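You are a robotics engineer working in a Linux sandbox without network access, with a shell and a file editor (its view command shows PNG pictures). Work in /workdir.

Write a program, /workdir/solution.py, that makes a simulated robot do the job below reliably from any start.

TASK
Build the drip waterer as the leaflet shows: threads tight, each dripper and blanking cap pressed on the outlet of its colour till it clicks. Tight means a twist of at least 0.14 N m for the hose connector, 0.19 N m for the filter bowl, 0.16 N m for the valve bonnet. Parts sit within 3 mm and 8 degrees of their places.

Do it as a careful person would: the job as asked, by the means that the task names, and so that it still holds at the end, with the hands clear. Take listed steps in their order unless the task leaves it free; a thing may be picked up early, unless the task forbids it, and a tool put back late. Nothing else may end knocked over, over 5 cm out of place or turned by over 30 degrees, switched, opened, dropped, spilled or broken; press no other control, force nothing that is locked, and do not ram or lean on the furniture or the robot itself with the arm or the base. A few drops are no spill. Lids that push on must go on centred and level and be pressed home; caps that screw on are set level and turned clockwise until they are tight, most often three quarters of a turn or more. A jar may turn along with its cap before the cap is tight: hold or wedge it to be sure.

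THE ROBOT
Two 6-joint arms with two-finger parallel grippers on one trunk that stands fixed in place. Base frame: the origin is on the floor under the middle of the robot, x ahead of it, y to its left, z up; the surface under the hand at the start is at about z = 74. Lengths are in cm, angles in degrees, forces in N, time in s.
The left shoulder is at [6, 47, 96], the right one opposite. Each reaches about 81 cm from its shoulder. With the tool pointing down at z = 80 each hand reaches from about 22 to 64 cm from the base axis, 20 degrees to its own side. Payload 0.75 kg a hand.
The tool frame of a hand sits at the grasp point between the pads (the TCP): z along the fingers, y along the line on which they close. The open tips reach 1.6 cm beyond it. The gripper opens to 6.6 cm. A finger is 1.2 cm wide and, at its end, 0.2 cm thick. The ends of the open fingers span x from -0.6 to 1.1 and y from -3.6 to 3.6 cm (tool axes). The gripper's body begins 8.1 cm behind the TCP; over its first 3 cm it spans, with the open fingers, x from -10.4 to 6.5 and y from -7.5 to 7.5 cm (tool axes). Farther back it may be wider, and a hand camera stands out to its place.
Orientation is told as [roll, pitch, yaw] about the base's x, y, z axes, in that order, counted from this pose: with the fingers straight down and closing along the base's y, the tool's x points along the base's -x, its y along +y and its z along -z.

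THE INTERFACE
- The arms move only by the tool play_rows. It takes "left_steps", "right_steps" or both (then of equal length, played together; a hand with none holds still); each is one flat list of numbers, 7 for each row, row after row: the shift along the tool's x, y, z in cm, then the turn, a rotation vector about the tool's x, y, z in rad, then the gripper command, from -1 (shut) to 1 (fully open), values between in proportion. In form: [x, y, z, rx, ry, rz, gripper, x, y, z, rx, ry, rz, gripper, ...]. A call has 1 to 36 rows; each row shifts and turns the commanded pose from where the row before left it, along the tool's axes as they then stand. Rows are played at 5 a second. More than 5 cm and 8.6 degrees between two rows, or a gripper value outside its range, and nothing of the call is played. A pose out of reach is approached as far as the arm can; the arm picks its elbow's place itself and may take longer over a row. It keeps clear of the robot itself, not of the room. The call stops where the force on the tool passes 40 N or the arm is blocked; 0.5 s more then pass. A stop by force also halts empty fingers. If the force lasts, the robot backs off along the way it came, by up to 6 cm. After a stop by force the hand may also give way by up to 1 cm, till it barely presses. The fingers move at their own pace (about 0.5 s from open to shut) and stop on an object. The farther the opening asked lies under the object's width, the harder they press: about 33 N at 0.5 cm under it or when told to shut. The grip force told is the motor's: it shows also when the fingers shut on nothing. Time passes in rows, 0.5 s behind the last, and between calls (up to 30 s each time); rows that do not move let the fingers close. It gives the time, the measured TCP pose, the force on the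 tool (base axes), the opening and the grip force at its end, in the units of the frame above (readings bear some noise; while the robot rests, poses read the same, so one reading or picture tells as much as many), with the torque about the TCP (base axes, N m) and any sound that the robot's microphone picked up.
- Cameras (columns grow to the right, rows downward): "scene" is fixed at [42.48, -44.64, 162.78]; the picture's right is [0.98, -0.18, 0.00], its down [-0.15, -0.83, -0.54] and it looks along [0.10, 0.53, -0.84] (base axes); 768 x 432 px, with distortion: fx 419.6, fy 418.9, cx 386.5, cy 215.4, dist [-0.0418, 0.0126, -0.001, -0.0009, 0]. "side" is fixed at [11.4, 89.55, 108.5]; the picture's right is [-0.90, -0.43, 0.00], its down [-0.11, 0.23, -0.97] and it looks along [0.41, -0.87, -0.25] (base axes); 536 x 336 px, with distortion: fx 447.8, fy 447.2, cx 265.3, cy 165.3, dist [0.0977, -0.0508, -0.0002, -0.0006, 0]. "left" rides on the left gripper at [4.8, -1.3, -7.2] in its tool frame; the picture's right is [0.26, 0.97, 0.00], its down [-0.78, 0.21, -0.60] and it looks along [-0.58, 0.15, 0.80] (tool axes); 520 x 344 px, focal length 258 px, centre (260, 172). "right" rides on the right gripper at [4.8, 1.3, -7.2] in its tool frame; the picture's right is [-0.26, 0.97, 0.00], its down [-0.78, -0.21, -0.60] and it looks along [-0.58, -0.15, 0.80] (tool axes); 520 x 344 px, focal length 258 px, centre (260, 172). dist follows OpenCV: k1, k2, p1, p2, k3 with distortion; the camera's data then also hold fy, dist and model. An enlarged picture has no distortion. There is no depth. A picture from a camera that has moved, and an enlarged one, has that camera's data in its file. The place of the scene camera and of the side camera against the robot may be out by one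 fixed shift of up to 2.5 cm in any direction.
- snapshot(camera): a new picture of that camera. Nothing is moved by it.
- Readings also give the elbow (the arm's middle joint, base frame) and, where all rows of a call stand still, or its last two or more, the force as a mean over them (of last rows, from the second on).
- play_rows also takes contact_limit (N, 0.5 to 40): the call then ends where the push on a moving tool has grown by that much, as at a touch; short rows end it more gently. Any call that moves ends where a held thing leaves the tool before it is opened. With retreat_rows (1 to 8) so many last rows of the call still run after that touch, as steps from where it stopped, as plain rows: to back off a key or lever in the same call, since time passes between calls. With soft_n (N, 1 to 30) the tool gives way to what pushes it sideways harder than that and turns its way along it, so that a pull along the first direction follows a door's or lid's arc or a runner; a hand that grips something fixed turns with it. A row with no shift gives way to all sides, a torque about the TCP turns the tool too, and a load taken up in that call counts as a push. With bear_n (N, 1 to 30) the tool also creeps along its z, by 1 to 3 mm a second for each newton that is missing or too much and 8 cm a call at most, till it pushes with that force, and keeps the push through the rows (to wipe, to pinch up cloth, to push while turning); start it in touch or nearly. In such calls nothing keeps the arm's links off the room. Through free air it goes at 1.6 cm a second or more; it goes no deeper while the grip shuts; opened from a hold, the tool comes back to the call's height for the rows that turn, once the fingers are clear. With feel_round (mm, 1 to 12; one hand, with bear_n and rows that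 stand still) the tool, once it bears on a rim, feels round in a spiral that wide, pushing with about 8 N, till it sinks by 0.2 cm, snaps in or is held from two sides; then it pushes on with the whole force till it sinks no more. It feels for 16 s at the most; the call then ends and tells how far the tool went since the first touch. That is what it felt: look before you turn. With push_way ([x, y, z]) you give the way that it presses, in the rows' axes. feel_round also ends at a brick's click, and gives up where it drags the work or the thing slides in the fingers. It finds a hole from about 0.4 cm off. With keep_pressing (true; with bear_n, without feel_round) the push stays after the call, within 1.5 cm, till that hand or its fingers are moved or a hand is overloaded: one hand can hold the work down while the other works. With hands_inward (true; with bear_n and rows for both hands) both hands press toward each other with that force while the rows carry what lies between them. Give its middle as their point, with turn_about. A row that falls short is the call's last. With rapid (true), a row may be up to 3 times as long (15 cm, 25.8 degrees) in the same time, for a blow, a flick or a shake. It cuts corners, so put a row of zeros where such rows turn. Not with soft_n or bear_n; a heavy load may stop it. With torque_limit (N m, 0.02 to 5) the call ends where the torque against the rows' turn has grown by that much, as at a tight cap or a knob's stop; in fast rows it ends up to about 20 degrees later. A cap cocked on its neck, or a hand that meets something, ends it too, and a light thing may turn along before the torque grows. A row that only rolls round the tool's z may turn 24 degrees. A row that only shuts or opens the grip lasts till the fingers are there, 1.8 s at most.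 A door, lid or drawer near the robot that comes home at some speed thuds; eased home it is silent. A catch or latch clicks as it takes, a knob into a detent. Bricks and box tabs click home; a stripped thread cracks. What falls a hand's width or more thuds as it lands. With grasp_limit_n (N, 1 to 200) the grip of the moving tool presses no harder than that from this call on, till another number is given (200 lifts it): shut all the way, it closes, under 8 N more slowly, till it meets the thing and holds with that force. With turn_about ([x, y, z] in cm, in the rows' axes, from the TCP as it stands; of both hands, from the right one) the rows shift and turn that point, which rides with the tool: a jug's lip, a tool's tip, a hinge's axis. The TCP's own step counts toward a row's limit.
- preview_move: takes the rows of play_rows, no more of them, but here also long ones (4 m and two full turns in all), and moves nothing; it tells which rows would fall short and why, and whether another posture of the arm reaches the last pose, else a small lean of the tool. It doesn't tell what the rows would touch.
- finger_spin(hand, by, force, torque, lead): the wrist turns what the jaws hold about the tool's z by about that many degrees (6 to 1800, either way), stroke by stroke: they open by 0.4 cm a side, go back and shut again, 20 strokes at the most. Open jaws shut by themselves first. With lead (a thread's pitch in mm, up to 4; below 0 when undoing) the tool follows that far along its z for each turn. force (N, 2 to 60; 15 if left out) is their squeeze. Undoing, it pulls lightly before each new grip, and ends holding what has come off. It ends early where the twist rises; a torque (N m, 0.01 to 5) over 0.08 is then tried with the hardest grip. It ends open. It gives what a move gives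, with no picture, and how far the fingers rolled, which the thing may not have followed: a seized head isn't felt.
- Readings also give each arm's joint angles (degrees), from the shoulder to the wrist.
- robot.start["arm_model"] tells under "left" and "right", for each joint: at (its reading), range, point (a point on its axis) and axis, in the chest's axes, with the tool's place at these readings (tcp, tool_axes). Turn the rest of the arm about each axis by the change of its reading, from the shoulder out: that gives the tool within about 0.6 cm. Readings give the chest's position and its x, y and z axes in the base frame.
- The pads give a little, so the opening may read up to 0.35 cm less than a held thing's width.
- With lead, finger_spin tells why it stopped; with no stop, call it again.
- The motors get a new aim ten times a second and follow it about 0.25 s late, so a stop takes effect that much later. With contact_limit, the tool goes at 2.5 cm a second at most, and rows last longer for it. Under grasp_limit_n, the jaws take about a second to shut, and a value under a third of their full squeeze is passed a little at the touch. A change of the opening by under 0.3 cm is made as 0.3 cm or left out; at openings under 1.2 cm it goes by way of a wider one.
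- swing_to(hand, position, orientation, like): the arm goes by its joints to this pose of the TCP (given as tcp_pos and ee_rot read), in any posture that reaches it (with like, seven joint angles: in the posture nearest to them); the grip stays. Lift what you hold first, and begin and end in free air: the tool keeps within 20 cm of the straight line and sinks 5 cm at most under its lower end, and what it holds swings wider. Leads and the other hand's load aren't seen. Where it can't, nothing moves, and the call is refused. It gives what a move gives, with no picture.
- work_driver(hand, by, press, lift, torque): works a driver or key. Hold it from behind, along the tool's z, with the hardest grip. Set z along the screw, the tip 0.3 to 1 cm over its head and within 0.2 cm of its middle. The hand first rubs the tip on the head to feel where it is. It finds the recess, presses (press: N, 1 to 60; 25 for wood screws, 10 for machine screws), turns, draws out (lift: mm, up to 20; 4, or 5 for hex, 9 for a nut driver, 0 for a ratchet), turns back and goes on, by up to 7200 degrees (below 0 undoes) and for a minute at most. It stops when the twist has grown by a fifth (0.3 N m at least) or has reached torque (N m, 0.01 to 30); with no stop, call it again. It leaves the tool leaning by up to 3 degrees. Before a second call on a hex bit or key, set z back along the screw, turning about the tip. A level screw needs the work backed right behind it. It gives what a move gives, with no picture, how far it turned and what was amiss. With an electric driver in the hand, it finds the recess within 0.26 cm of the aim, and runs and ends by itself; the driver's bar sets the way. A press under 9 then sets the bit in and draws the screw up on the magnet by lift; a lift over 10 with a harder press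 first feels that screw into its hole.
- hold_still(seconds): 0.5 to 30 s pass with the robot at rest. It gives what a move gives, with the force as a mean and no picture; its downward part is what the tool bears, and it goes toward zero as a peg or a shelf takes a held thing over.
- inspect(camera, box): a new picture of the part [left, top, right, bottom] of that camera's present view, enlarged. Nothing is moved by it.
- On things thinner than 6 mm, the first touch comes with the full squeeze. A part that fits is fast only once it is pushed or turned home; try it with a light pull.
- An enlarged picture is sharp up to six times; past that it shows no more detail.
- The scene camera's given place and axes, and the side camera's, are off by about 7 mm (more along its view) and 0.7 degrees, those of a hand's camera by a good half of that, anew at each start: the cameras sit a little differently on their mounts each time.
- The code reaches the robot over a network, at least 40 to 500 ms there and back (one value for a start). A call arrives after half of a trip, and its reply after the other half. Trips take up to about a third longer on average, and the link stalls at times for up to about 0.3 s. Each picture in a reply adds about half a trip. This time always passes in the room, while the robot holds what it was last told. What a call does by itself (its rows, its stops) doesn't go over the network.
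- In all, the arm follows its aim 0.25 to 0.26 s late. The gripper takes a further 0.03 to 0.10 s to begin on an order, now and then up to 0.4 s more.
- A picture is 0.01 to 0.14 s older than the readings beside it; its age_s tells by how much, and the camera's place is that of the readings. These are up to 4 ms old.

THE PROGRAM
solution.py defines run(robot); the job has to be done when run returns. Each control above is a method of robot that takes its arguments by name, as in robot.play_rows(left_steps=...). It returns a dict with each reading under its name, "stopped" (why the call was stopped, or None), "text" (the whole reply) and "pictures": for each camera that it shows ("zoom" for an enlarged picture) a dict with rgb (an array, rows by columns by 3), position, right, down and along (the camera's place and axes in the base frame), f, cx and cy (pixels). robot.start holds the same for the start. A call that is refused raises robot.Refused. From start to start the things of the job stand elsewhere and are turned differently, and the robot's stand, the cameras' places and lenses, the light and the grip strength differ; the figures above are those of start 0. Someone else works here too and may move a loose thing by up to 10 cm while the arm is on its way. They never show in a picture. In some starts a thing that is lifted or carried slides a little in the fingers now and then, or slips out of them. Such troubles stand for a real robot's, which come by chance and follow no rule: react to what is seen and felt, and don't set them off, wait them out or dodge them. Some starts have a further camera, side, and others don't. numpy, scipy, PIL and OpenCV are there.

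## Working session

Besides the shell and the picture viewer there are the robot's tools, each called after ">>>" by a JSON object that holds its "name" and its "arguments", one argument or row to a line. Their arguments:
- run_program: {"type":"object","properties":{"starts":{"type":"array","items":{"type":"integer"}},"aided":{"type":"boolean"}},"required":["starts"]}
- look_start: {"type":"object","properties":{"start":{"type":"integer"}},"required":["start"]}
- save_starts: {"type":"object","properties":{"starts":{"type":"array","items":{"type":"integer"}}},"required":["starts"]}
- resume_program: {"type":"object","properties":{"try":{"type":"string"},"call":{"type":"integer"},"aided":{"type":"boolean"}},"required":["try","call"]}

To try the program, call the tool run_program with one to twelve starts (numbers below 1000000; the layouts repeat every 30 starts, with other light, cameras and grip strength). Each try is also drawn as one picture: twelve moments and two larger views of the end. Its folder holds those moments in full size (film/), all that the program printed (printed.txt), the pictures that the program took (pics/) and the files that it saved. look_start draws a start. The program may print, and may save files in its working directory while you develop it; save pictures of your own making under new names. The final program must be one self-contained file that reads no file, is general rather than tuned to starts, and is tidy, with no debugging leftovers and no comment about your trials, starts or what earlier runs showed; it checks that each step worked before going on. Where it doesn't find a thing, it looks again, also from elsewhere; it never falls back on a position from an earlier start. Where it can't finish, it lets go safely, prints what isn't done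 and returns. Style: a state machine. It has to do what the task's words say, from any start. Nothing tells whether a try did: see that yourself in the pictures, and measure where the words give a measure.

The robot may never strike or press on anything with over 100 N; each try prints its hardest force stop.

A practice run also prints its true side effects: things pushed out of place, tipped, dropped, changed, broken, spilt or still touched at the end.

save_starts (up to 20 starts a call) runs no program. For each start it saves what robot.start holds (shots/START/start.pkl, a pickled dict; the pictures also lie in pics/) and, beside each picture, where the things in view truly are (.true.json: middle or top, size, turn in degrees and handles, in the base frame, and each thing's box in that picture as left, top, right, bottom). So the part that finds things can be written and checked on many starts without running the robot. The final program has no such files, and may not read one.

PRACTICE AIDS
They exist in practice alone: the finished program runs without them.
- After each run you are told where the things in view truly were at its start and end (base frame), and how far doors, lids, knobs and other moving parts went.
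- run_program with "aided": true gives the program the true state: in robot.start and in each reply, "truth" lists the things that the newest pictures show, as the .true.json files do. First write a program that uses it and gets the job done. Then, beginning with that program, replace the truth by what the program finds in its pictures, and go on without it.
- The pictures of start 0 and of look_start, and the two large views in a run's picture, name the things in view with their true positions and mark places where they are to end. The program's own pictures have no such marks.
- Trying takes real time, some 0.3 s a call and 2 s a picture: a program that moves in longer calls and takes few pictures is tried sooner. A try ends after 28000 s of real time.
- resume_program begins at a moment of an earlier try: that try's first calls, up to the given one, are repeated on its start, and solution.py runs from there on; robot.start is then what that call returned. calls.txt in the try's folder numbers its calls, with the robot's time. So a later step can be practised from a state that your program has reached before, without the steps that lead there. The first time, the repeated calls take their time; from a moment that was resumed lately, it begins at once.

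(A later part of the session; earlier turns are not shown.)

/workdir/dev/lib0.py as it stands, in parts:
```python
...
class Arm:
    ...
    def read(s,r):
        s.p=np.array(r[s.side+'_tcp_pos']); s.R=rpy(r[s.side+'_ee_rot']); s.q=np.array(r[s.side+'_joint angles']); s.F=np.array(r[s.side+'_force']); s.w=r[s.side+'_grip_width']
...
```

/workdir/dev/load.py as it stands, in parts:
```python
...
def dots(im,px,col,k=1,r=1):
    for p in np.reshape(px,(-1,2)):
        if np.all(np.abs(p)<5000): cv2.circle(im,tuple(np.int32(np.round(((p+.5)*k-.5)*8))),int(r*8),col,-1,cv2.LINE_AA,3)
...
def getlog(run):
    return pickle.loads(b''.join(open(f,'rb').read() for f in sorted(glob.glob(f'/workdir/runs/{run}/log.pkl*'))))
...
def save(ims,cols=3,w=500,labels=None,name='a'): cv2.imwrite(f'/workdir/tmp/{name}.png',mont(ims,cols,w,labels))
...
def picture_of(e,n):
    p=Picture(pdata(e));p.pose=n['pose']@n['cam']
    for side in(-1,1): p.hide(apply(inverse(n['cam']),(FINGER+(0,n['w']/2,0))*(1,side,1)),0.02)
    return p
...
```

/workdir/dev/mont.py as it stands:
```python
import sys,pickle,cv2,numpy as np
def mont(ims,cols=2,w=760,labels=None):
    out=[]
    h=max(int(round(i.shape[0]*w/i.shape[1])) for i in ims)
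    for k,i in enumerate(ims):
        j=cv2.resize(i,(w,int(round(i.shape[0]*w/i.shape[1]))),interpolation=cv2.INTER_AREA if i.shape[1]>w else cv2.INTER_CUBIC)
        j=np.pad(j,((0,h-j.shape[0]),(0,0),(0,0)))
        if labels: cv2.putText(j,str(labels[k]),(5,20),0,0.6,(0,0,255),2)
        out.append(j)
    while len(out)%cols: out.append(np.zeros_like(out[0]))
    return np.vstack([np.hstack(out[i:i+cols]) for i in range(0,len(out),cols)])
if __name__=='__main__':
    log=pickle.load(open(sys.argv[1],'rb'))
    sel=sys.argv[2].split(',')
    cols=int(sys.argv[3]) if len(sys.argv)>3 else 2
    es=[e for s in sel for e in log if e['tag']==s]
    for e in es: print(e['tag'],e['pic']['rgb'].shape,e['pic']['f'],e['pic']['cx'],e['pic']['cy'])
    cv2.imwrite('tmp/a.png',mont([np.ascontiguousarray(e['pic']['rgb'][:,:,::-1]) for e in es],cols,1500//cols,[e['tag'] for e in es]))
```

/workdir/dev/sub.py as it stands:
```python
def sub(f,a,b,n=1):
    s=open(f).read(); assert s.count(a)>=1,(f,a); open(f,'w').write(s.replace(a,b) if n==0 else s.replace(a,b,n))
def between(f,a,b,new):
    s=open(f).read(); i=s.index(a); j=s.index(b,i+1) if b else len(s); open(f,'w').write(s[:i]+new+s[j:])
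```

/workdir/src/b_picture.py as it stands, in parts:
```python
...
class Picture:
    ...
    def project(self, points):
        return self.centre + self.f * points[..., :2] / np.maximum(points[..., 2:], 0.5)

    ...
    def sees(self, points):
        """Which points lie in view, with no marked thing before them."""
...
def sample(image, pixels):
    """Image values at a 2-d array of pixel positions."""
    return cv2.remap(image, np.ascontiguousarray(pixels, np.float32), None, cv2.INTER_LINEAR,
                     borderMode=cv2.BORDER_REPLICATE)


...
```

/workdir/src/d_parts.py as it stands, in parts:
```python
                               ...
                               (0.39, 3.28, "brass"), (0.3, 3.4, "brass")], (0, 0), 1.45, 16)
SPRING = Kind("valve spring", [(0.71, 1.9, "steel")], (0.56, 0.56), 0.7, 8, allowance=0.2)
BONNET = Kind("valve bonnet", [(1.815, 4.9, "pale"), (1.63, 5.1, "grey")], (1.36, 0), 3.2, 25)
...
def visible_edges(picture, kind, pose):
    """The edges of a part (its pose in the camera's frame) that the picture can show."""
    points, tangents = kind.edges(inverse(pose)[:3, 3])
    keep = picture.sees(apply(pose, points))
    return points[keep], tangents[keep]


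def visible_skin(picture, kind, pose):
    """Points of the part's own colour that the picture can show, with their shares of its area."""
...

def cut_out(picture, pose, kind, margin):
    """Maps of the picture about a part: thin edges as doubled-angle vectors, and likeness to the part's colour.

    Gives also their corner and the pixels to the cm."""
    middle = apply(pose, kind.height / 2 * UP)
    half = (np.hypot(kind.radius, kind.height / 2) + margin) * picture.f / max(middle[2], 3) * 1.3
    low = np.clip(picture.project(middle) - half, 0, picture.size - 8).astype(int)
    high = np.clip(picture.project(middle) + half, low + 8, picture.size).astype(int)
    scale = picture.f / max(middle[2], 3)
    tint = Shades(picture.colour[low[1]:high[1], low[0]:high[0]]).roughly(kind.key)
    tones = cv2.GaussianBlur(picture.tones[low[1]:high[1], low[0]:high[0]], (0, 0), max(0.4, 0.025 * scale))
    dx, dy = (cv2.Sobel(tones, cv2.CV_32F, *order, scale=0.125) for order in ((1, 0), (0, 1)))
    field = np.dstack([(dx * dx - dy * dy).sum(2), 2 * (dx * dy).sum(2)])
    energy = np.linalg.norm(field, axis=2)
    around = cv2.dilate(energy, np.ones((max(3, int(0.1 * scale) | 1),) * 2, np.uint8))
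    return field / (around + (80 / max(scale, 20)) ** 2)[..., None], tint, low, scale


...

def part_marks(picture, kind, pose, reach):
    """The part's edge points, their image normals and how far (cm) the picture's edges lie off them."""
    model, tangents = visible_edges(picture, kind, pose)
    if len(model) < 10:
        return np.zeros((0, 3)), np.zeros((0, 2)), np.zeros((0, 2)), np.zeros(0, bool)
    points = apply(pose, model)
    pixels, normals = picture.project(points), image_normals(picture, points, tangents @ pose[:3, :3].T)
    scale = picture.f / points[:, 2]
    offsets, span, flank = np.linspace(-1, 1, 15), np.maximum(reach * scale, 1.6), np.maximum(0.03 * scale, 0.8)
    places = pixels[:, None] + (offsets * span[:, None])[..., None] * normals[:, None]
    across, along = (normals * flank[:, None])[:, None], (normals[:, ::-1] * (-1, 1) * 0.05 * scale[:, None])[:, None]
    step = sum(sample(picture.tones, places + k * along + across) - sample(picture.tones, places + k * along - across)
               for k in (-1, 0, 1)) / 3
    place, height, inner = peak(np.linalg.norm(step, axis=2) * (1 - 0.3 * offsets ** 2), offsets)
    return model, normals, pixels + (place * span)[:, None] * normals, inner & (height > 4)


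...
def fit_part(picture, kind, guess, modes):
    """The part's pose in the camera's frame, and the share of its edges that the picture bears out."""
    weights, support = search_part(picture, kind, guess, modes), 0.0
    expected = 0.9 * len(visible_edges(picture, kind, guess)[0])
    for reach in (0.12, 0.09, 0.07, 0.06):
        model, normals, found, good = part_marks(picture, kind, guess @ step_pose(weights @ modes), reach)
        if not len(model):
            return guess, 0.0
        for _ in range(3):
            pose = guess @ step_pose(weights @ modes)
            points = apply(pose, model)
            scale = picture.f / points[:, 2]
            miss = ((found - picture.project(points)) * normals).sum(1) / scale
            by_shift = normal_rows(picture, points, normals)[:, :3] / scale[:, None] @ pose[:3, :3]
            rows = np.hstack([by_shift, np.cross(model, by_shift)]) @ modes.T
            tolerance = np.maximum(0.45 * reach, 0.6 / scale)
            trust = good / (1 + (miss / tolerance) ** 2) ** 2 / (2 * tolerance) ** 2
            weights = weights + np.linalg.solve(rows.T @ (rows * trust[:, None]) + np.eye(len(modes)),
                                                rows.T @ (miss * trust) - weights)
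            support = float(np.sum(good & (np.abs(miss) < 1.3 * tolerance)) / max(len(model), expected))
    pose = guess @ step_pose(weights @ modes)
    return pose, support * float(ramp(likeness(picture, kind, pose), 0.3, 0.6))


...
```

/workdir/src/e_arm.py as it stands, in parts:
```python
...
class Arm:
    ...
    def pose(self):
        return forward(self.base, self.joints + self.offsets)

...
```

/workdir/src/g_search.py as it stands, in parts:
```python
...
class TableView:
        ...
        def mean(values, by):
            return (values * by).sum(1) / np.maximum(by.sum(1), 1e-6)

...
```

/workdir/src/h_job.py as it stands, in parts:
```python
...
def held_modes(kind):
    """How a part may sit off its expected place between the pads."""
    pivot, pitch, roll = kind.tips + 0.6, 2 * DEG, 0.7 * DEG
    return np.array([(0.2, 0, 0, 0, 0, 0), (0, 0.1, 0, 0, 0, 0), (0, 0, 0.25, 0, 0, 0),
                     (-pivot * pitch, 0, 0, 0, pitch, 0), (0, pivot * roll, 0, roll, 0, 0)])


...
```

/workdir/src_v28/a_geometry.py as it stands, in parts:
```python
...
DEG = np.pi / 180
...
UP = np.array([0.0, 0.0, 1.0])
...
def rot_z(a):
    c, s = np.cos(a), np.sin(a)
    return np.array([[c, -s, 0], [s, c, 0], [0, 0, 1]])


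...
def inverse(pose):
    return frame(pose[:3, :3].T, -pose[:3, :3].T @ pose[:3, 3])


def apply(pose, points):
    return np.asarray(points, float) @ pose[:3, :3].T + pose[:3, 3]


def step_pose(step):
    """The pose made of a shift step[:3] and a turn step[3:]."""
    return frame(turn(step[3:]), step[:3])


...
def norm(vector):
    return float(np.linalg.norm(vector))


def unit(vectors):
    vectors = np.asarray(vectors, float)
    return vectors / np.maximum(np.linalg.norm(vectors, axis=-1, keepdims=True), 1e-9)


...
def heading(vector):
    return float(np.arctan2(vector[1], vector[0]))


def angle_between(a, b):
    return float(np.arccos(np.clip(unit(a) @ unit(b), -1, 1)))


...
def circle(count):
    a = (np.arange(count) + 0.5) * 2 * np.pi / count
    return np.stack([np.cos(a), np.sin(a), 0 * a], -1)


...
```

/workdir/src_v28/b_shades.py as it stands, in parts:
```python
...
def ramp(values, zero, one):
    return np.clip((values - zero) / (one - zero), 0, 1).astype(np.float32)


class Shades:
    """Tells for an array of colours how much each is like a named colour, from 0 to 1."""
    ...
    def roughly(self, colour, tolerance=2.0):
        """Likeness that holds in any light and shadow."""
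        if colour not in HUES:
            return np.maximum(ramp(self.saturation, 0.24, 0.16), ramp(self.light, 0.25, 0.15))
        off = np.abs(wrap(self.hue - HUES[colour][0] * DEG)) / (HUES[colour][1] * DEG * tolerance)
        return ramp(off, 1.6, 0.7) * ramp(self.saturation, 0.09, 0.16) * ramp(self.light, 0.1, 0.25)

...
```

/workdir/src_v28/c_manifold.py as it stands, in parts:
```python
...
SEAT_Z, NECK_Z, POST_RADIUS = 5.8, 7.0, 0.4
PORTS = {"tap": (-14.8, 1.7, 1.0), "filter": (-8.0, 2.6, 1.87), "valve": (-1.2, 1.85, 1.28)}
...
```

View /workdir/tmp/a.png

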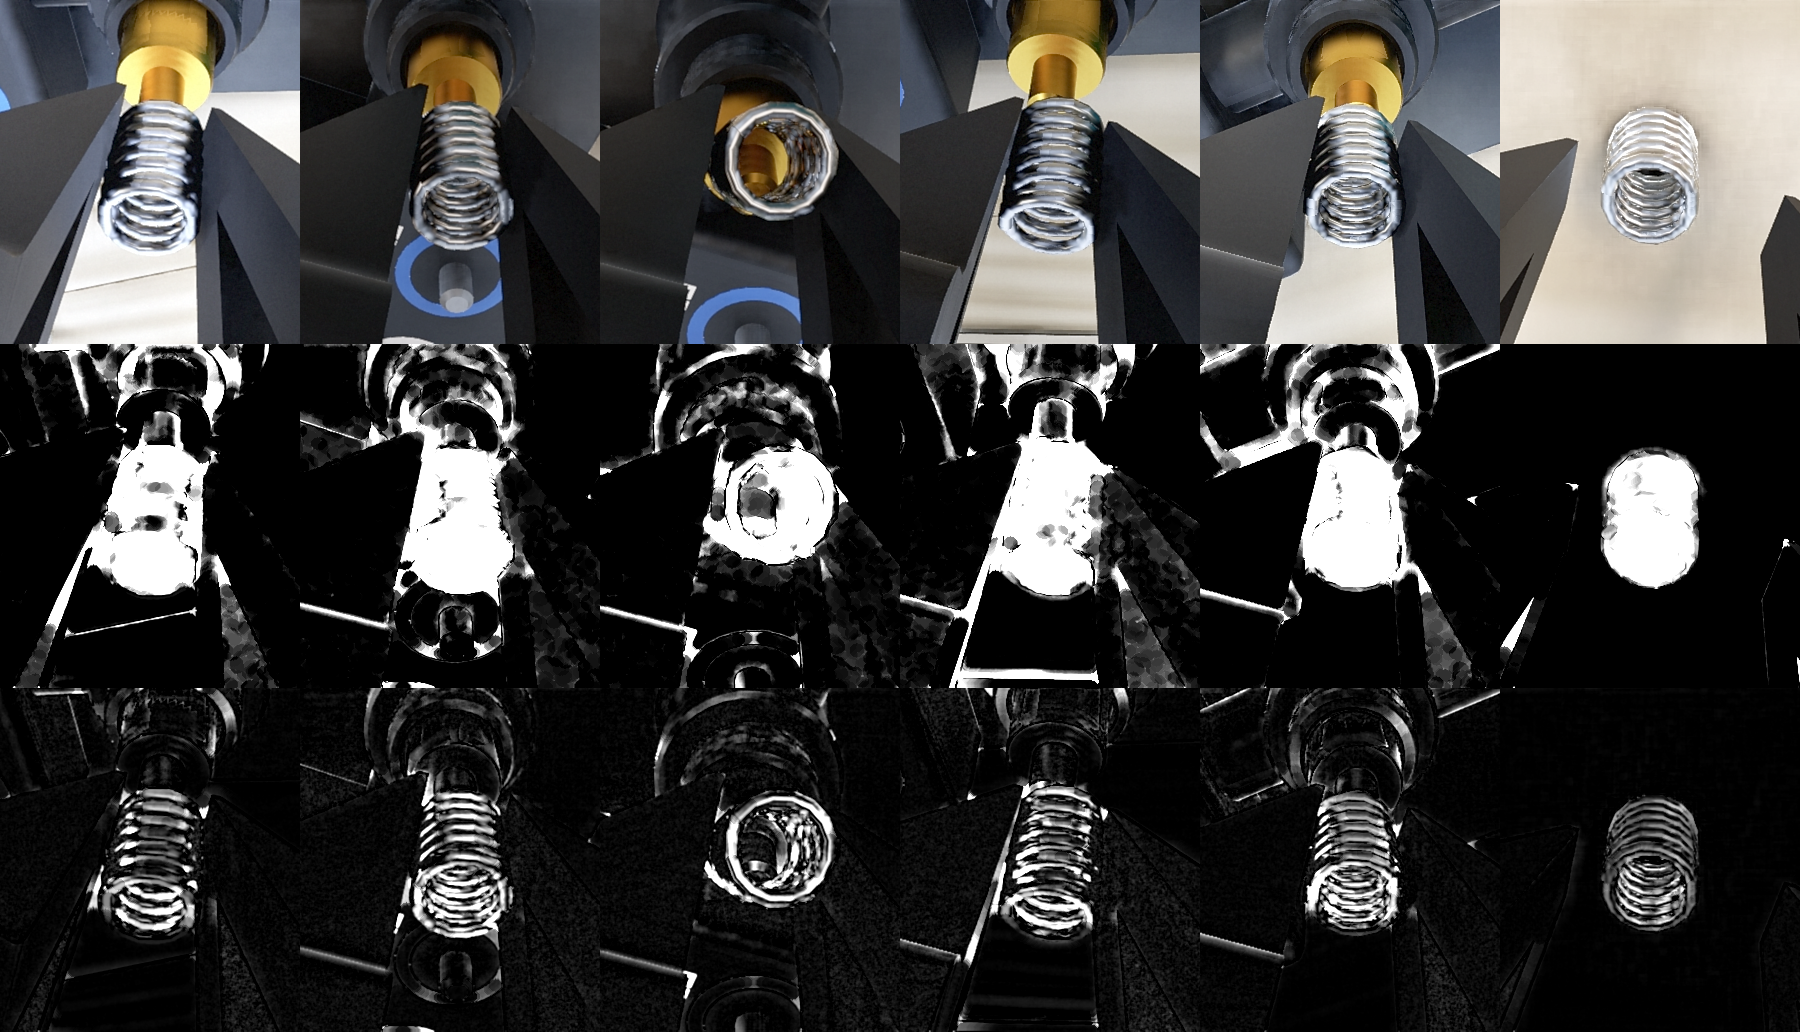

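```bash
cd /workdir; cp -r src src_v35; cat > tmp/e.py <<'EOF'
exec(open('dev/sub.py').read())
f='src/d_parts.py'
between(f,"def cut_out(","def part_marks(",'''def window(picture, kind, pose, margin):
    """The rows and columns of the picture about a part, their corner, and the pixels to the cm."""
    middle = apply(pose, kind.height / 2 * UP)
    scale = picture.f / max(middle[2], 3)
    half = 1.3 * scale * (np.hypot(kind.radius, kind.height / 2) + margin)
    low = np.clip(picture.project(middle) - half, 0, picture.size - 8).astype(int)
    high = np.clip(picture.project(middle) + half, low + 8, picture.size).astype(int)
    return (slice(low[1], high[1]), slice(low[0], high[0])), low, scale


def edge_field(tones, scale):
    """The thin edges of a picture, as vectors of twice their angle."""
    tones = cv2.GaussianBlur(tones, (0, 0), max(0.4, 0.025 * scale))
    dx, dy = (cv2.Sobel(tones, cv2.CV_32F, *order, scale=0.125) for order in ((1, 0), (0, 1)))
    field = np.dstack([(dx * dx - dy * dy).sum(2), 2 * (dx * dy).sum(2)])
    around = cv2.dilate(np.linalg.norm(field, axis=2), np.ones((max(3, int(0.1 * scale) | 1),) * 2, np.uint8))
    return field / (around + (80 / max(scale, 20)) ** 2)[..., None]


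def projections(picture, pose, steps, points):
    """The pixels of a part's points for each of these steps from its pose."""
    turns = pose[:3, :3] @ Rotation.from_rotvec(steps[:, 3:]).as_matrix()
    return picture.project(points @ turns.transpose(0, 2, 1) + apply(pose, steps[:, :3])[:, None])


def evolve(score, modes, blurs):
    """The weights of the modes (steps of one standard deviation) that score best, bred on ever sharper pictures."""
    random = np.random.default_rng(0)
    draws = random.normal(size=(1200, len(modes))) * 1.2
    draws[0] = 0
    for blur in blurs:
        elite = draws[np.argsort(0.5 * (draws ** 2).sum(1) - score(draws @ modes, blur))[:25]]
        floor = (0.4 * blur / np.abs(modes * (1, 1, 1, 2, 2, 2)).max(1)).clip(0, 0.3)
        children = random.multivariate_normal(0 * elite[0], 0.3 * np.cov(elite.T) + np.diag(floor ** 2), 300)
        draws = np.vstack([elite, np.repeat(elite, 12, 0) + children])
    return elite[0]


def search_part(picture, kind, guess, modes):
    """Coarse weights of the modes that fit the part's edges and colour to the picture."""
    points, tangents = visible_edges(picture, kind, guess)
    if len(points) < 10:
        return np.zeros(len(modes))
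    spread = np.linalg.norm(modes[:, :3], axis=1).max()
    region, corner, scale = window(picture, kind, guess, 3 * spread)
    field, tint = edge_field(picture.tones[region], scale), Shades(picture.colour[region]).roughly(kind.key)
    skin, areas = visible_skin(picture, kind, guess)

    def score(steps, blur):
        soft = cv2.GaussianBlur(field, (0, 0), max(blur * scale, 0.5)) * (blur / 0.035) ** 0.7
        pixels = projections(picture, guess, steps, points)
        along = unit(projections(picture, guess, steps, points + 0.01 * tangents) - pixels)
        found = sample(np.pad(soft, ((1, 1), (1, 1), (0, 0))), pixels - corner + 1)
        match = found[..., 0] * (along[..., 1] ** 2 - along[..., 0] ** 2) - 2 * found[..., 1] * along.prod(-1)
        coloured = sample(tint, projections(picture, guess, steps, skin) - corner) @ areas if len(skin) else 0
        return 60 * match.mean(1) + 50 * np.minimum(coloured, 0.7)

    return evolve(score, modes, np.geomspace(np.clip(0.35 * spread, 0.06, 0.2), 0.035, 5))


COIL, WIRE = 0.62, 0.09


def coil_probes(picture, pose):
    """Points of the spring with weights: either side of its outline, and on and inside its nearer end's wire."""
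    eye, ways = inverse(pose)[:3, 3], circle(32)
    levels = sorted((WIRE, SPRING.height - WIRE), key=lambda level: abs(eye[2] - level))
    near, far = (COIL * ways + level * UP for level in levels)
    front = ways @ eye > COIL
    sides = [COIL * rot_z(heading(eye) + side * np.pi / 2)[:, 0] + level * UP
             for side in (-1, 1) for level in np.linspace(*levels, 8)]
    points = np.vstack([near[~front], far[front], sides])
    tangents = np.vstack([np.cross(UP, ways[~front]), np.cross(UP, ways[front]), np.tile(UP, (len(sides), 1))])
    normals = unit(np.cross(tangents, eye - points))
    normals *= np.sign((normals * (points - SPRING.height / 2 * UP)).sum(1))[:, None]
    seen = picture.sees(apply(pose, points))
    outline = [(points + (WIRE + side * depth) * normals)[seen] for side in (-1, 1) for depth in (0.05, 0.18)]
    inward = unit(np.cross(np.cross(UP, ways), eye - near))
    inward *= -np.sign((inward * ways).sum(1))[:, None]
    ring = [near, near + 1.3 * WIRE * inward, near - 1.3 * WIRE * inward]
    return ((np.vstack(outline), np.repeat([0.5, 0.5, -0.5, -0.5], seen.sum()) / max(seen.sum(), 0.7 * len(seen))),
            (np.vstack(ring), np.repeat([1, -0.5, -0.5], len(ways)) / len(ways)))


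def fit_coil(picture, guess, modes):
    """The spring's pose in an enlarged picture, by its outline's roughness and its wire's glint, and its support."""
    spread = np.linalg.norm(modes[:, :3], axis=1).max()
    region, corner, scale = window(picture, SPRING, guess, 3 * spread)
    light = np.log(picture.colour[region].min(axis=2) + 12)
    disc = cv2.getStructuringElement(cv2.MORPH_ELLIPSE, (int(0.22 * scale) | 1,) * 2)
    filled, bared = (cv2.morphologyEx(light, way, disc) for way in (cv2.MORPH_CLOSE, cv2.MORPH_OPEN))
    steel = Shades(picture.colour[region]).roughly("steel")
    maps = ramp(filled - bared, 0.1, 0.4) * steel, (light - bared) / np.maximum(filled - bared, 0.3) * steel

    def matches(steps, blur):
        probes = coil_probes(picture, guess @ step_pose(steps[0]))
        return [sample(cv2.GaussianBlur(image, (0, 0), blur * scale), projections(picture, guess, steps, points) - corner)
                @ weights if len(points) else np.zeros(len(steps)) for image, (points, weights) in zip(maps, probes)]

    blurs = np.geomspace(np.clip(0.4 * spread, 0.08, 0.2), 0.015, 8)
    step = evolve(lambda steps, blur: np.dot((100, 100), matches(steps, blur)), modes, blurs) @ modes
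    global DBG
    DBG = np.ravel(matches(step[None], 0.015))
    return guess @ step_pose(step), float(np.dot((0.6, 0.6), DBG))


''')
sub(f,'''    weights, support = search_part(picture, kind, guess, modes), 0.0
''','''    if kind is SPRING and picture.f > 40 * guess[2, 3]:
        return fit_coil(picture, guess, modes)
    weights, support = search_part(picture, kind, guess, modes), 0.0
''')
sub(f,'[(0.71, 1.9, "steel")], (0.56, 0.56)','[(0.69, 2.0, "steel")], (0.53, 0.53)')
EOF
python3 tmp/e.py; cat > tmp/sp.py <<'EOF'
exec(open('/workdir/dev/load.py').read())
D=pickle.load(open('data/spring.pkl','rb'))
def truth(d):
    seat=apply(d['n']['M'],(PORTS['valve'][0],0,SEAT_Z+1.7));return seat+np.array(d['s']['centre'])-d['p']['centre']
H=[d for d in D if d['e']['tag'].split()[0] in('align','insert') and d['p'] and d['p']['tilt']<2 and d['s']]
def evaluate(S,verbose=False,W=(1.5,1,1.2,3,1)):
    R=collections.defaultdict(list)
    for d in S:
        p=picture_of(d['e'],d['n']);f=d['fits'][0];T,s=fit_part(p,SPRING,f['guess'],held_modes(SPRING)*np.transpose([W]));d['T']=T
        Wd=f['cam']@T;err=apply(Wd,SPRING.height/2*UP)-truth(d);ray=unit(truth(d)-f['cam'][:3,3]);side=unit(np.cross(UP,ray));up=np.cross(ray,side)
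        tilt=angle_between(Wd[:3,2],UP)/DEG;R[d['run'][-3:]].append([err@ray,err@side,err@up,tilt-d['s']['tilt'],s,*DBG])
        if verbose: print(d['run'][-3:],d['e']['n'],np.array(R[d['run'][-3:]][-1]),d['s']['tilt'])
    return R
if __name__=='__main__':
    t=time.time();S=[d for d in H if d['s']['tilt']<14];R=evaluate(S);print(len(S),(time.time()-t)/len(S))
    for k,a in R.items(): a=np.array(a);print(k,len(a),a.mean(0),a.std(0)[:4],a[:,4].min().round(2))
    print(np.mean([np.mean(a,0) for a in R.values()],0),np.std([np.mean(a,0) for a in R.values()],0))
    evaluate([d for d in H if d['s']['tilt']>=7],True)
EOF
python3 tmp/sp.py
```

```text
98 0.080499495778765
163 8 [ 0.1   0.   -0.    0.69  0.62  0.57  0.46] [0.07 0.02 0.02 2.67] 0.56
175 4 [ 0.   -0.01 -0.    1.58  0.67  0.63  0.49] [0.05 0.03 0.03 0.42] 0.61
177 10 [ 0.1  -0.04  0.09  0.6   0.72  0.75  0.45] [0.06 0.06 0.03 1.52] 0.63
178 6 [ 0.04 -0.03  0.1  -0.2   0.76  0.68  0.59] [0.06 0.03 0.02 0.38] 0.74
179 13 [-0.02 -0.04  0.05 -0.04  0.67  0.61  0.5 ] [0.08 0.03 0.02 1.62] 0.58
184 4 [-0.1   0.04 -0.1   1.78  0.68  0.64  0.5 ] [0.05 0.01 0.04 0.74] 0.66
187 10 [ 0.01  0.02  0.07 -0.15  0.71  0.69  0.5 ] [0.08 0.04 0.04 2.25] 0.68
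190 2 [0.11 0.02 0.05 2.82 0.69 0.7  0.45] [0.12 0.04 0.01 0.93] 0.69
191 4 [-0.07  0.11  0.03  2.09  0.68  0.66  0.47] [0.03 0.04 0.04 0.6 ] 0.62
198 7 [-0.02 -0.03 -0.03  1.59  0.64  0.54  0.53] [0.04 0.04 0.02 0.66] 0.56
204 30 [ 0.25 -0.01 -0.01  0.76  0.64  0.64  0.43] [0.2  0.05 0.08 3.09] 0.57
[0.04 0.   0.02 1.05 0.68 0.65 0.49] [0.09 0.04 0.06 0.95 0.04 0.06 0.04]
177 720 [ -0.24   0.    -0.14 -18.2    0.63   0.42   0.62] 32
177 726 [ 0.11 -0.07 -0.03 -7.03  0.69  0.48  0.67] 33
177 808 [ 0.18  0.02 -0.06 -2.54  0.71  0.55  0.64] 33
179 367 [-0.1  -0.03 -0.04 -3.69  0.61  0.55  0.47] 41
198 546 [ 0.01  0.03 -0.2  -8.02  0.43  0.23  0.49] 24
204 398 [ 0.25 -0.04  0.12 -2.83  0.66  0.73  0.38] 8
204 403 [-0.02 -0.02  0.07 -0.48  0.72  0.67  0.52] 9
204 409 [ 0.37 -0.07 -0.02 -5.65  0.63  0.54  0.51] 8
204 416 [ 0.01 -0.02  0.07 -1.51  0.65  0.64  0.43] 8
204 422 [ 0.26 -0.06  0.09 -2.55  0.62  0.65  0.38] 7
204 429 [ 0.18 -0.05  0.01 -3.16  0.62  0.66  0.38] 8
204 438 [  0.27   0.08  -0.38 -44.35   0.45   0.45   0.3 ] 48
204 816 [-0.16 -0.01 -0.1  -0.85  0.87  0.7   0.75] 36
204 928 [ -0.14   0.07  -0.54 -30.31   0.65   0.4    0.68] 41
204 934 [ -0.09   0.05  -0.29 -19.36   0.62   0.43   0.6 ] 41
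204 940 [  0.05   0.06  -0.23 -11.33   0.72   0.49   0.72] 31
204 1046 [  0.21  -0.17  -0.27 -40.11   0.45   0.48   0.27] 42
```

```bash
cd /workdir; cat > tmp/q.py <<'EOF'
__name__='x';exec(open('tmp/sp.py').read())
def ov(p,T,size=400,half=1.6):
    c=apply(T,UP);u=p.project(c);h=half*p.f/c[2];k=size/(2*h);A=np.array([[k,0,size/2-k*u[0]],[0,k,size/2-k*u[1]]]);im=cv2.warpAffine(bgr(p,1,0.8),A,(size,size),flags=cv2.INTER_CUBIC)
    (a,wa),(b,wb)=coil_probes(p,T);n=len(a)//4
    dots(im,p.project(apply(T,(a[:n]+a[2*n:3*n])/2))@A[:,:2].T+A[:,2],(0,255,0),r=1.5);dots(im,p.project(apply(T,b[:32]))@A[:,:2].T+A[:,2],(0,0,255),r=1.5);return im
sel=[('204',340),('204',409),('204',403),('177',778),('179',348),('190',369),('198',None),('163',None)]
S=[[d for d in H if d['run'].endswith(run) and n in(None,d['e']['n'])][0] for run,n in sel];evaluate(S,True)
save([ov(picture_of(d['e'],d['n']),d['T']) for d in S],4,400,['%s %d'%(d['run'][-3:],d['e']['n']) for d in S])
EOF
rm -f tmp/a.png; python3 tmp/q.py
```

```text
204 340 [-0.04  0.09  0.06 -0.4   0.63  0.58  0.47] 2
204 409 [ 0.37 -0.07 -0.02 -5.65  0.63  0.54  0.51] 8
204 403 [-0.02 -0.02  0.07 -0.48  0.72  0.67  0.52] 9
177 778 [ 0.18 -0.05  0.1   0.62  0.77  0.77  0.51] 1
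179 348 [ 0.03 -0.07  0.05 -0.89  0.67  0.6   0.52] 4
190 369 [-0.   -0.02  0.06  1.88  0.69  0.69  0.46] 0
198 495 [ 0.02 -0.07 -0.04  2.32  0.66  0.53  0.57] 1
163 497 [ 0.18 -0.    0.    3.03  0.64  0.56  0.5 ] 0
```

View /workdir/tmp/a.png

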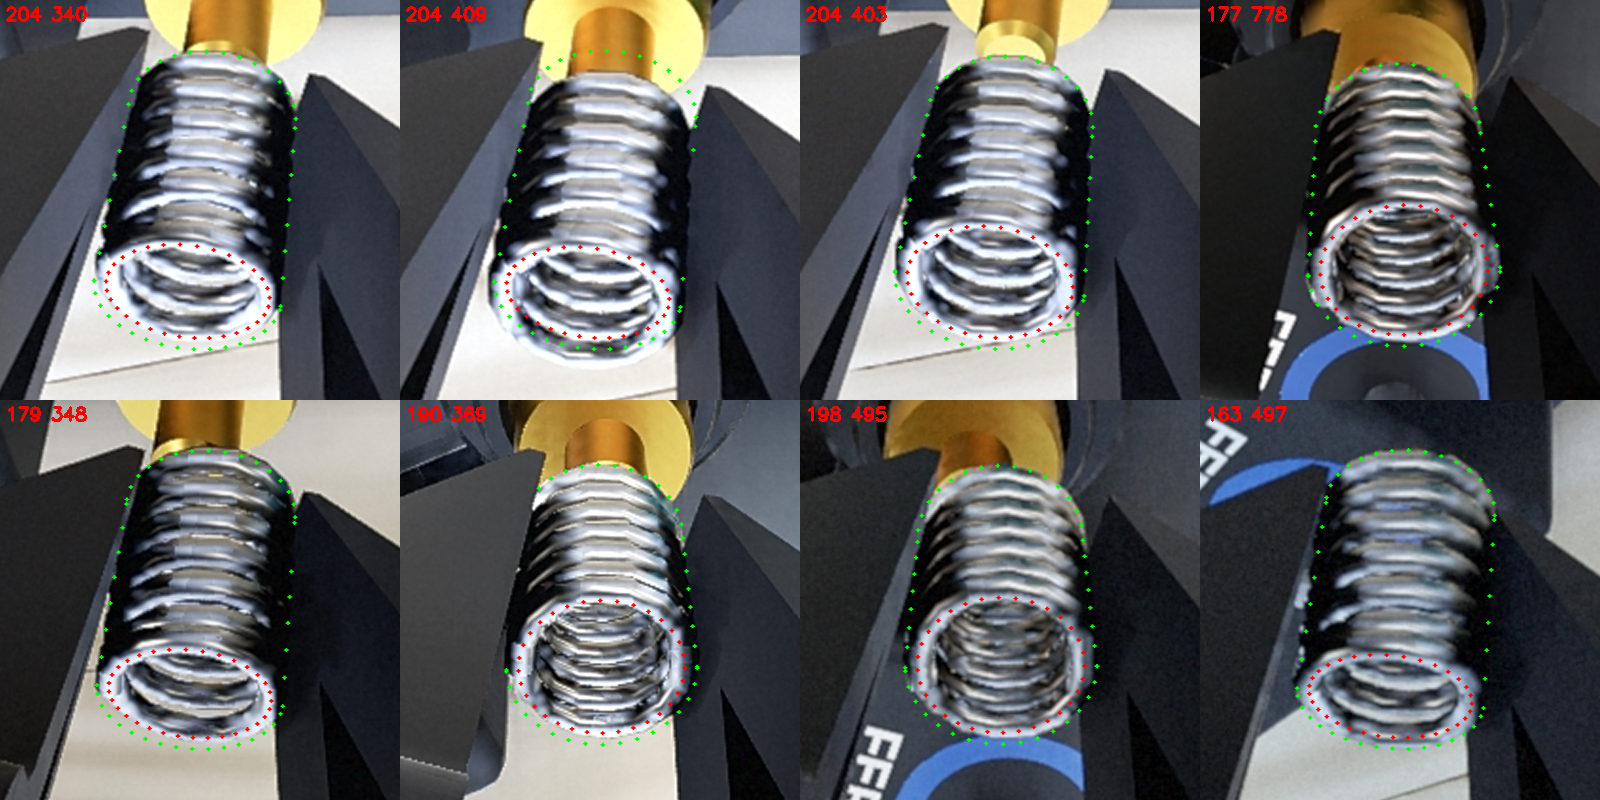

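```bash
cd /workdir; cat > tmp/q.py <<'EOF'
__name__='x';exec(open('tmp/sp.py').read())
src=open('src/d_parts.py').read();code=src[src.index('def coil_probes'):src.index('def part_marks')]
S=[d for d in H if d['s']['tilt']<14];S=[d for i,d in enumerate(S) if not d['run'].endswith('204') or i%2]
PIC={id(d['e']):picture_of(d['e'],d['n']) for d in S};picture_of=lambda e,n:PIC[id(e)]
def trial(name,subs=(),h=2.0,c=0.62,w=0.09):
    global COIL,WIRE
    COIL,WIRE=c,w;SPRING.height=h;s=code
    for a,b in subs: assert a in s,a;s=s.replace(a,b)
    exec(s,globals());R=evaluate(S);A=np.vstack(list(R.values()));M=np.array([np.mean(a,0) for a in R.values()])
    within=np.sqrt(np.mean([np.var(a,0) for a in R.values()],0))
    print('%-14s'%name,'mean',M.mean(0),'between',M.std(0)[:4],'within',within[:4],'bad',(np.abs(A[:,0]-np.median(A[:,0]))>0.22).sum(),flush=True)
G='(light - bared) / np.maximum(filled - bared, 0.3) * steel'
black=(G,'(light - filled) / np.maximum(filled - bared, 0.3)');both=(G,'(light - (filled+bared)/2) / np.maximum(filled - bared, 0.3)')
inner=('[1, -0.5, -0.5]','[1, -1, 0]');mid=('[1, -0.5, -0.5]','[1, -0.7, -0.3]')
trial('base');trial('black',[black]);trial('black inner',[black,inner]);trial('both',[both]);trial('both inner',[both,inner]);trial('both mid',[both,mid])
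trial('w200',[('(100, 100)','(200, 100)')]);trial('w200 200',[('(100, 100)','(200, 200)')]);trial('both w200',[both,mid,('(100, 100)','(200, 150)')])
trial('h1.95',h=1.95);trial('wire.07',w=0.07,h=1.96);trial('c.6',c=0.6);trial('c.64',c=0.64)
EOF
python3 tmp/q.py
```

```text
base           mean [0.04 0.   0.02 1.04 0.68 0.65 0.49] between [0.11 0.04 0.06 0.95] within [0.09 0.04 0.04 1.62] bad 8
black          mean [0.   0.01 0.03 1.05 0.62 0.64 0.4 ] between [0.13 0.04 0.06 1.13] within [0.13 0.04 0.04 1.48] bad 17
black inner    mean [0.02 0.   0.03 1.01 0.66 0.64 0.47] between [0.08 0.04 0.06 1.  ] within [0.08 0.04 0.04 1.24] bad 10
both           mean [0.03 0.   0.02 1.01 0.64 0.64 0.43] between [0.12 0.04 0.06 0.88] within [0.1  0.04 0.04 1.52] bad 11
both inner     mean [0.07 0.   0.03 1.03 0.65 0.64 0.44] between [0.09 0.04 0.06 1.06] within [0.09 0.04 0.03 1.44] bad 10
both mid       mean [0.04 0.   0.03 0.94 0.64 0.64 0.43] between [0.12 0.04 0.06 1.02] within [0.09 0.04 0.04 1.48] bad 14
w200           mean [0.04 0.   0.02 1.07 0.68 0.66 0.47] between [0.11 0.04 0.05 0.88] within [0.09 0.04 0.03 1.63] bad 11
w200 200       mean [0.05 0.   0.02 1.11 0.68 0.64 0.49] between [0.11 0.04 0.05 0.94] within [0.1  0.04 0.04 1.67] bad 10
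both w200      mean [0.04 0.   0.02 1.12 0.65 0.65 0.43] between [0.11 0.04 0.05 0.9 ] within [0.1  0.04 0.04 1.5 ] bad 13
h1.95          mean [-0.02  0.    0.03  1.5   0.68  0.65  0.49] between [0.13 0.04 0.06 1.1 ] within [0.08 0.04 0.03 1.79] bad 12
wire.07        mean [-0.02  0.    0.02  1.4   0.64  0.65  0.42] between [0.11 0.04 0.05 1.15] within [0.08 0.04 0.03 1.71] bad 10
c.6            mean [-0.15  0.    0.02  0.53  0.69  0.64  0.5 ] between [0.12 0.04 0.05 0.66] within [0.09 0.04 0.04 1.36] bad 10
c.64           mean [0.23 0.   0.03 1.62 0.67 0.65 0.47] between [0.12 0.04 0.06 1.08] within [0.08 0.04 0.03 1.82] bad 11
```

```bash
cd /workdir; cat > dev/tr.py <<'EOF'
# tr.py RUN name a b : truth of a thing over calls (changes only)
exec(open('/workdir/dev/load.py').read())
log=getlog(sys.argv[1]);last=None
for e in log:
    if e['kind'] not in('note','check') and int(sys.argv[3])<=e['n']<=int(sys.argv[4]) and e['r'].get('truth'):
        t=[(t['centre'],t['tilt']) for t in e['r']['truth'] if sys.argv[2] in t['name']];s='left' if 'left_steps' in e['kw'] else 'right'
        if t!=last: print(e['n'],e['tag'].split()[0],*t,e['r'].get(s+'_grip_width'),e['r'].get(s+'_force'))
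        last=t
EOF
awk '$2>=420 && $2<=492' runs/035_start125/trace.txt | cut -c1-330; python3 dev/tr.py 035_start125 piston 425 492 | tail -32
```

```text
 715 433 insert > check  comb5 [-0.14  0.09  1.82]>[ 0.28 -0.13  0.82] s0.56 s0.58 s0.63 m55/59
 716 435 check > tick_off  m78/88 s0.66 seen [ 0.14  0.04 -0.06]
 716 435 choose > approach valve spring -> seat tilt 0 az 0 at [55.87 39.46]
 733 447 approach > choose  / s0.58
 733 447 choose > examine 
 772 475 examine > choose  valve spring 4 views s0.77 tilt 0 h0 at [55.95 39.39 74.95] truth [([55.8, 39.5, 75.0], 0)]
 772 475 choose > approach valve spring -> seat tilt 0 az 0 at [55.95 39.39]
 798 487 approach > take  / s0.72
425 insert ([46.9, 9.3, 82.3], 25) 1.69 [12.5, -12.9, 12.1]
426 insert ([47.0, 9.2, 82.2], 28) 1.69 [10.5, -10.4, 13.3]
427 insert ([47.0, 9.2, 82.2], 31) 1.69 [7.5, -7.3, 12.3]
430 insert ([47.1, 9.2, 82.2], 31) 1.69 [-5.9, 3.8, -0.6]
431 insert ([47.1, 9.1, 82.1], 34) 2.6 [2.6, -1.5, 2.1]
```

```bash
cd /workdir; awk '$2>=370 && $2<=433' runs/035_start125/trace.txt | cut -c1-330; python3 dev/tr.py 035_start125 piston 385 425 | tail -32;  rm -f tmp/a.png; python3 dev/fits.py 035_start125 396-435
```

```text
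 624 374 align > insert foot [-0.01  0.05  1.8 ] inhand [ 0.13 -0.14  0.15] [0.3 0.1] F [ 2. -3.  2.] s0.84 m74/83 set2:0.05 s0.82 m68/77
 633 384 insert > align foot [ 0.17 -0.01  2.15] inhand [ 0.13 -0.13  0.16] [0.2 0.1] F [-2.  2. -6.] s0.74 m57/63
 648 393 align > insert foot [-0.13 -0.13  1.88] inhand [ 0.12 -0.14  0.16] [0.3 0.1] F [-4.  4.  1.] s0.82 m65/77 set5:0.09 s0.80 m68/80
 665 403 insert > align foot [0.53 0.15 2.48] inhand [ 0.75 -0.15  0.23] [-11.6   0.1] F [-1.  0. -6.] comb3 [-0.18  0.02  1.88]>[-0.08 -0.16  0.83] s0.61 s0.70 m47/53
 689 417 align > insert foot [-0.16 -0.06  1.82] inhand [ 0.57 -0.18  0.31] [-9.6  0.3] F [-12.  11.  -1.] s0.69 m74/84 set4:0.09 s0.68 s0.74 m62/75 set4:0.04 s0.69 m67/79
 715 433 insert > check  comb5 [-0.14  0.09  1.82]>[ 0.28 -0.13  0.82] s0.56 s0.58 s0.63 m55/59
387 align ([46.5, 9.8, 83.1], 0) 1.69 [-0.9, 1.1, 2.6]
388 align ([46.7, 9.8, 83.3], 1) 1.69 [2.3, -0.9, 2.5]
389 align ([46.5, 9.7, 83.5], 1) 1.69 [3.0, -1.6, 2.5]
390 align ([46.5, 9.9, 83.1], 0) 1.69 [-1.9, 2.0, 1.1]
391 align ([46.5, 9.7, 83.4], 1) 1.69 [-0.3, 1.7, 2.9]
394 insert ([46.4, 9.8, 82.7], 0) 1.69 [-10.2, 10.0, 4.0]
395 insert ([46.4, 9.7, 82.7], 2) 1.69 [-2.6, 2.9, 7.1]
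396 insert ([46.5, 9.6, 82.6], 2) 1.69 [-4.7, 5.0, 2.3]
397 insert ([46.6, 9.6, 82.4], 2) 1.69 [0.5, -0.8, 2.5]
398 insert ([46.6, 9.6, 81.7], 2) 1.69 [4.0, -2.0, 3.2]
399 insert ([46.6, 9.6, 81.5], 2) 1.69 [4.4, -3.8, 2.6]
400 insert ([46.6, 9.6, 81.5], 1) 1.69 [5.8, -3.5, 6.7]
402 insert ([46.4, 9.5, 83.1], 1) 1.69 [-1.4, 2.1, -5.7]
403 insert ([46.4, 9.5, 83.9], 1) 1.69 [-1.4, 0.5, -5.8]
404 align ([46.4, 9.5, 84.0], 1) 1.69 [-0.1, 0.9, -6.6]
406 align ([46.3, 9.9, 82.9], 11) 1.69 [-5.6, 5.3, 0.9]
407 align ([46.4, 10.0, 83.5], 11) 1.69 [-3.5, 4.3, 1.1]
408 align ([46.4, 10.0, 83.2], 10) 1.69 [5.5, -4.2, 2.9]
409 align ([46.5, 9.9, 83.1], 11) 1.69 [-14.8, 13.9, -0.5]
412 align ([46.4, 10.0, 83.0], 10) 1.69 [4.0, -2.5, 2.8]
413 align ([46.3, 9.8, 83.3], 10) 1.69 [-10.5, 8.5, 0.6]
414 align ([46.5, 10.1, 83.4], 10) 1.69 [-9.1, 8.9, 0.9]
415 align ([46.5, 9.9, 83.4], 10) 1.69 [-10.3, 10.0, -0.4]
416 align ([46.5, 9.9, 83.3], 10) 1.69 [-11.5, 11.3, -0.9]
418 insert ([46.3, 9.9, 82.7], 10) 1.69 [12.3, -12.1, 10.3]
419 insert ([46.4, 9.9, 82.7], 10) 1.69 [-10.7, 10.3, 3.8]
420 insert ([46.5, 9.7, 82.6], 13) 1.69 [3.1, -2.7, 6.6]
421 insert ([46.5, 9.7, 82.6], 16) 1.69 [5.4, -6.1, 8.5]
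422 insert ([46.6, 9.6, 82.6], 18) 1.69 [-12.1, 9.7, 0.8]
423 insert ([46.7, 9.5, 82.4], 21) 1.69 [13.5, -13.5, 9.3]
424 insert ([46.9, 9.3, 82.3], 24) 1.69 [14.7, -14.5, 12.2]
425 insert ([46.9, 9.3, 82.3], 25) 1.69 [12.5, -12.9, 12.1]
```

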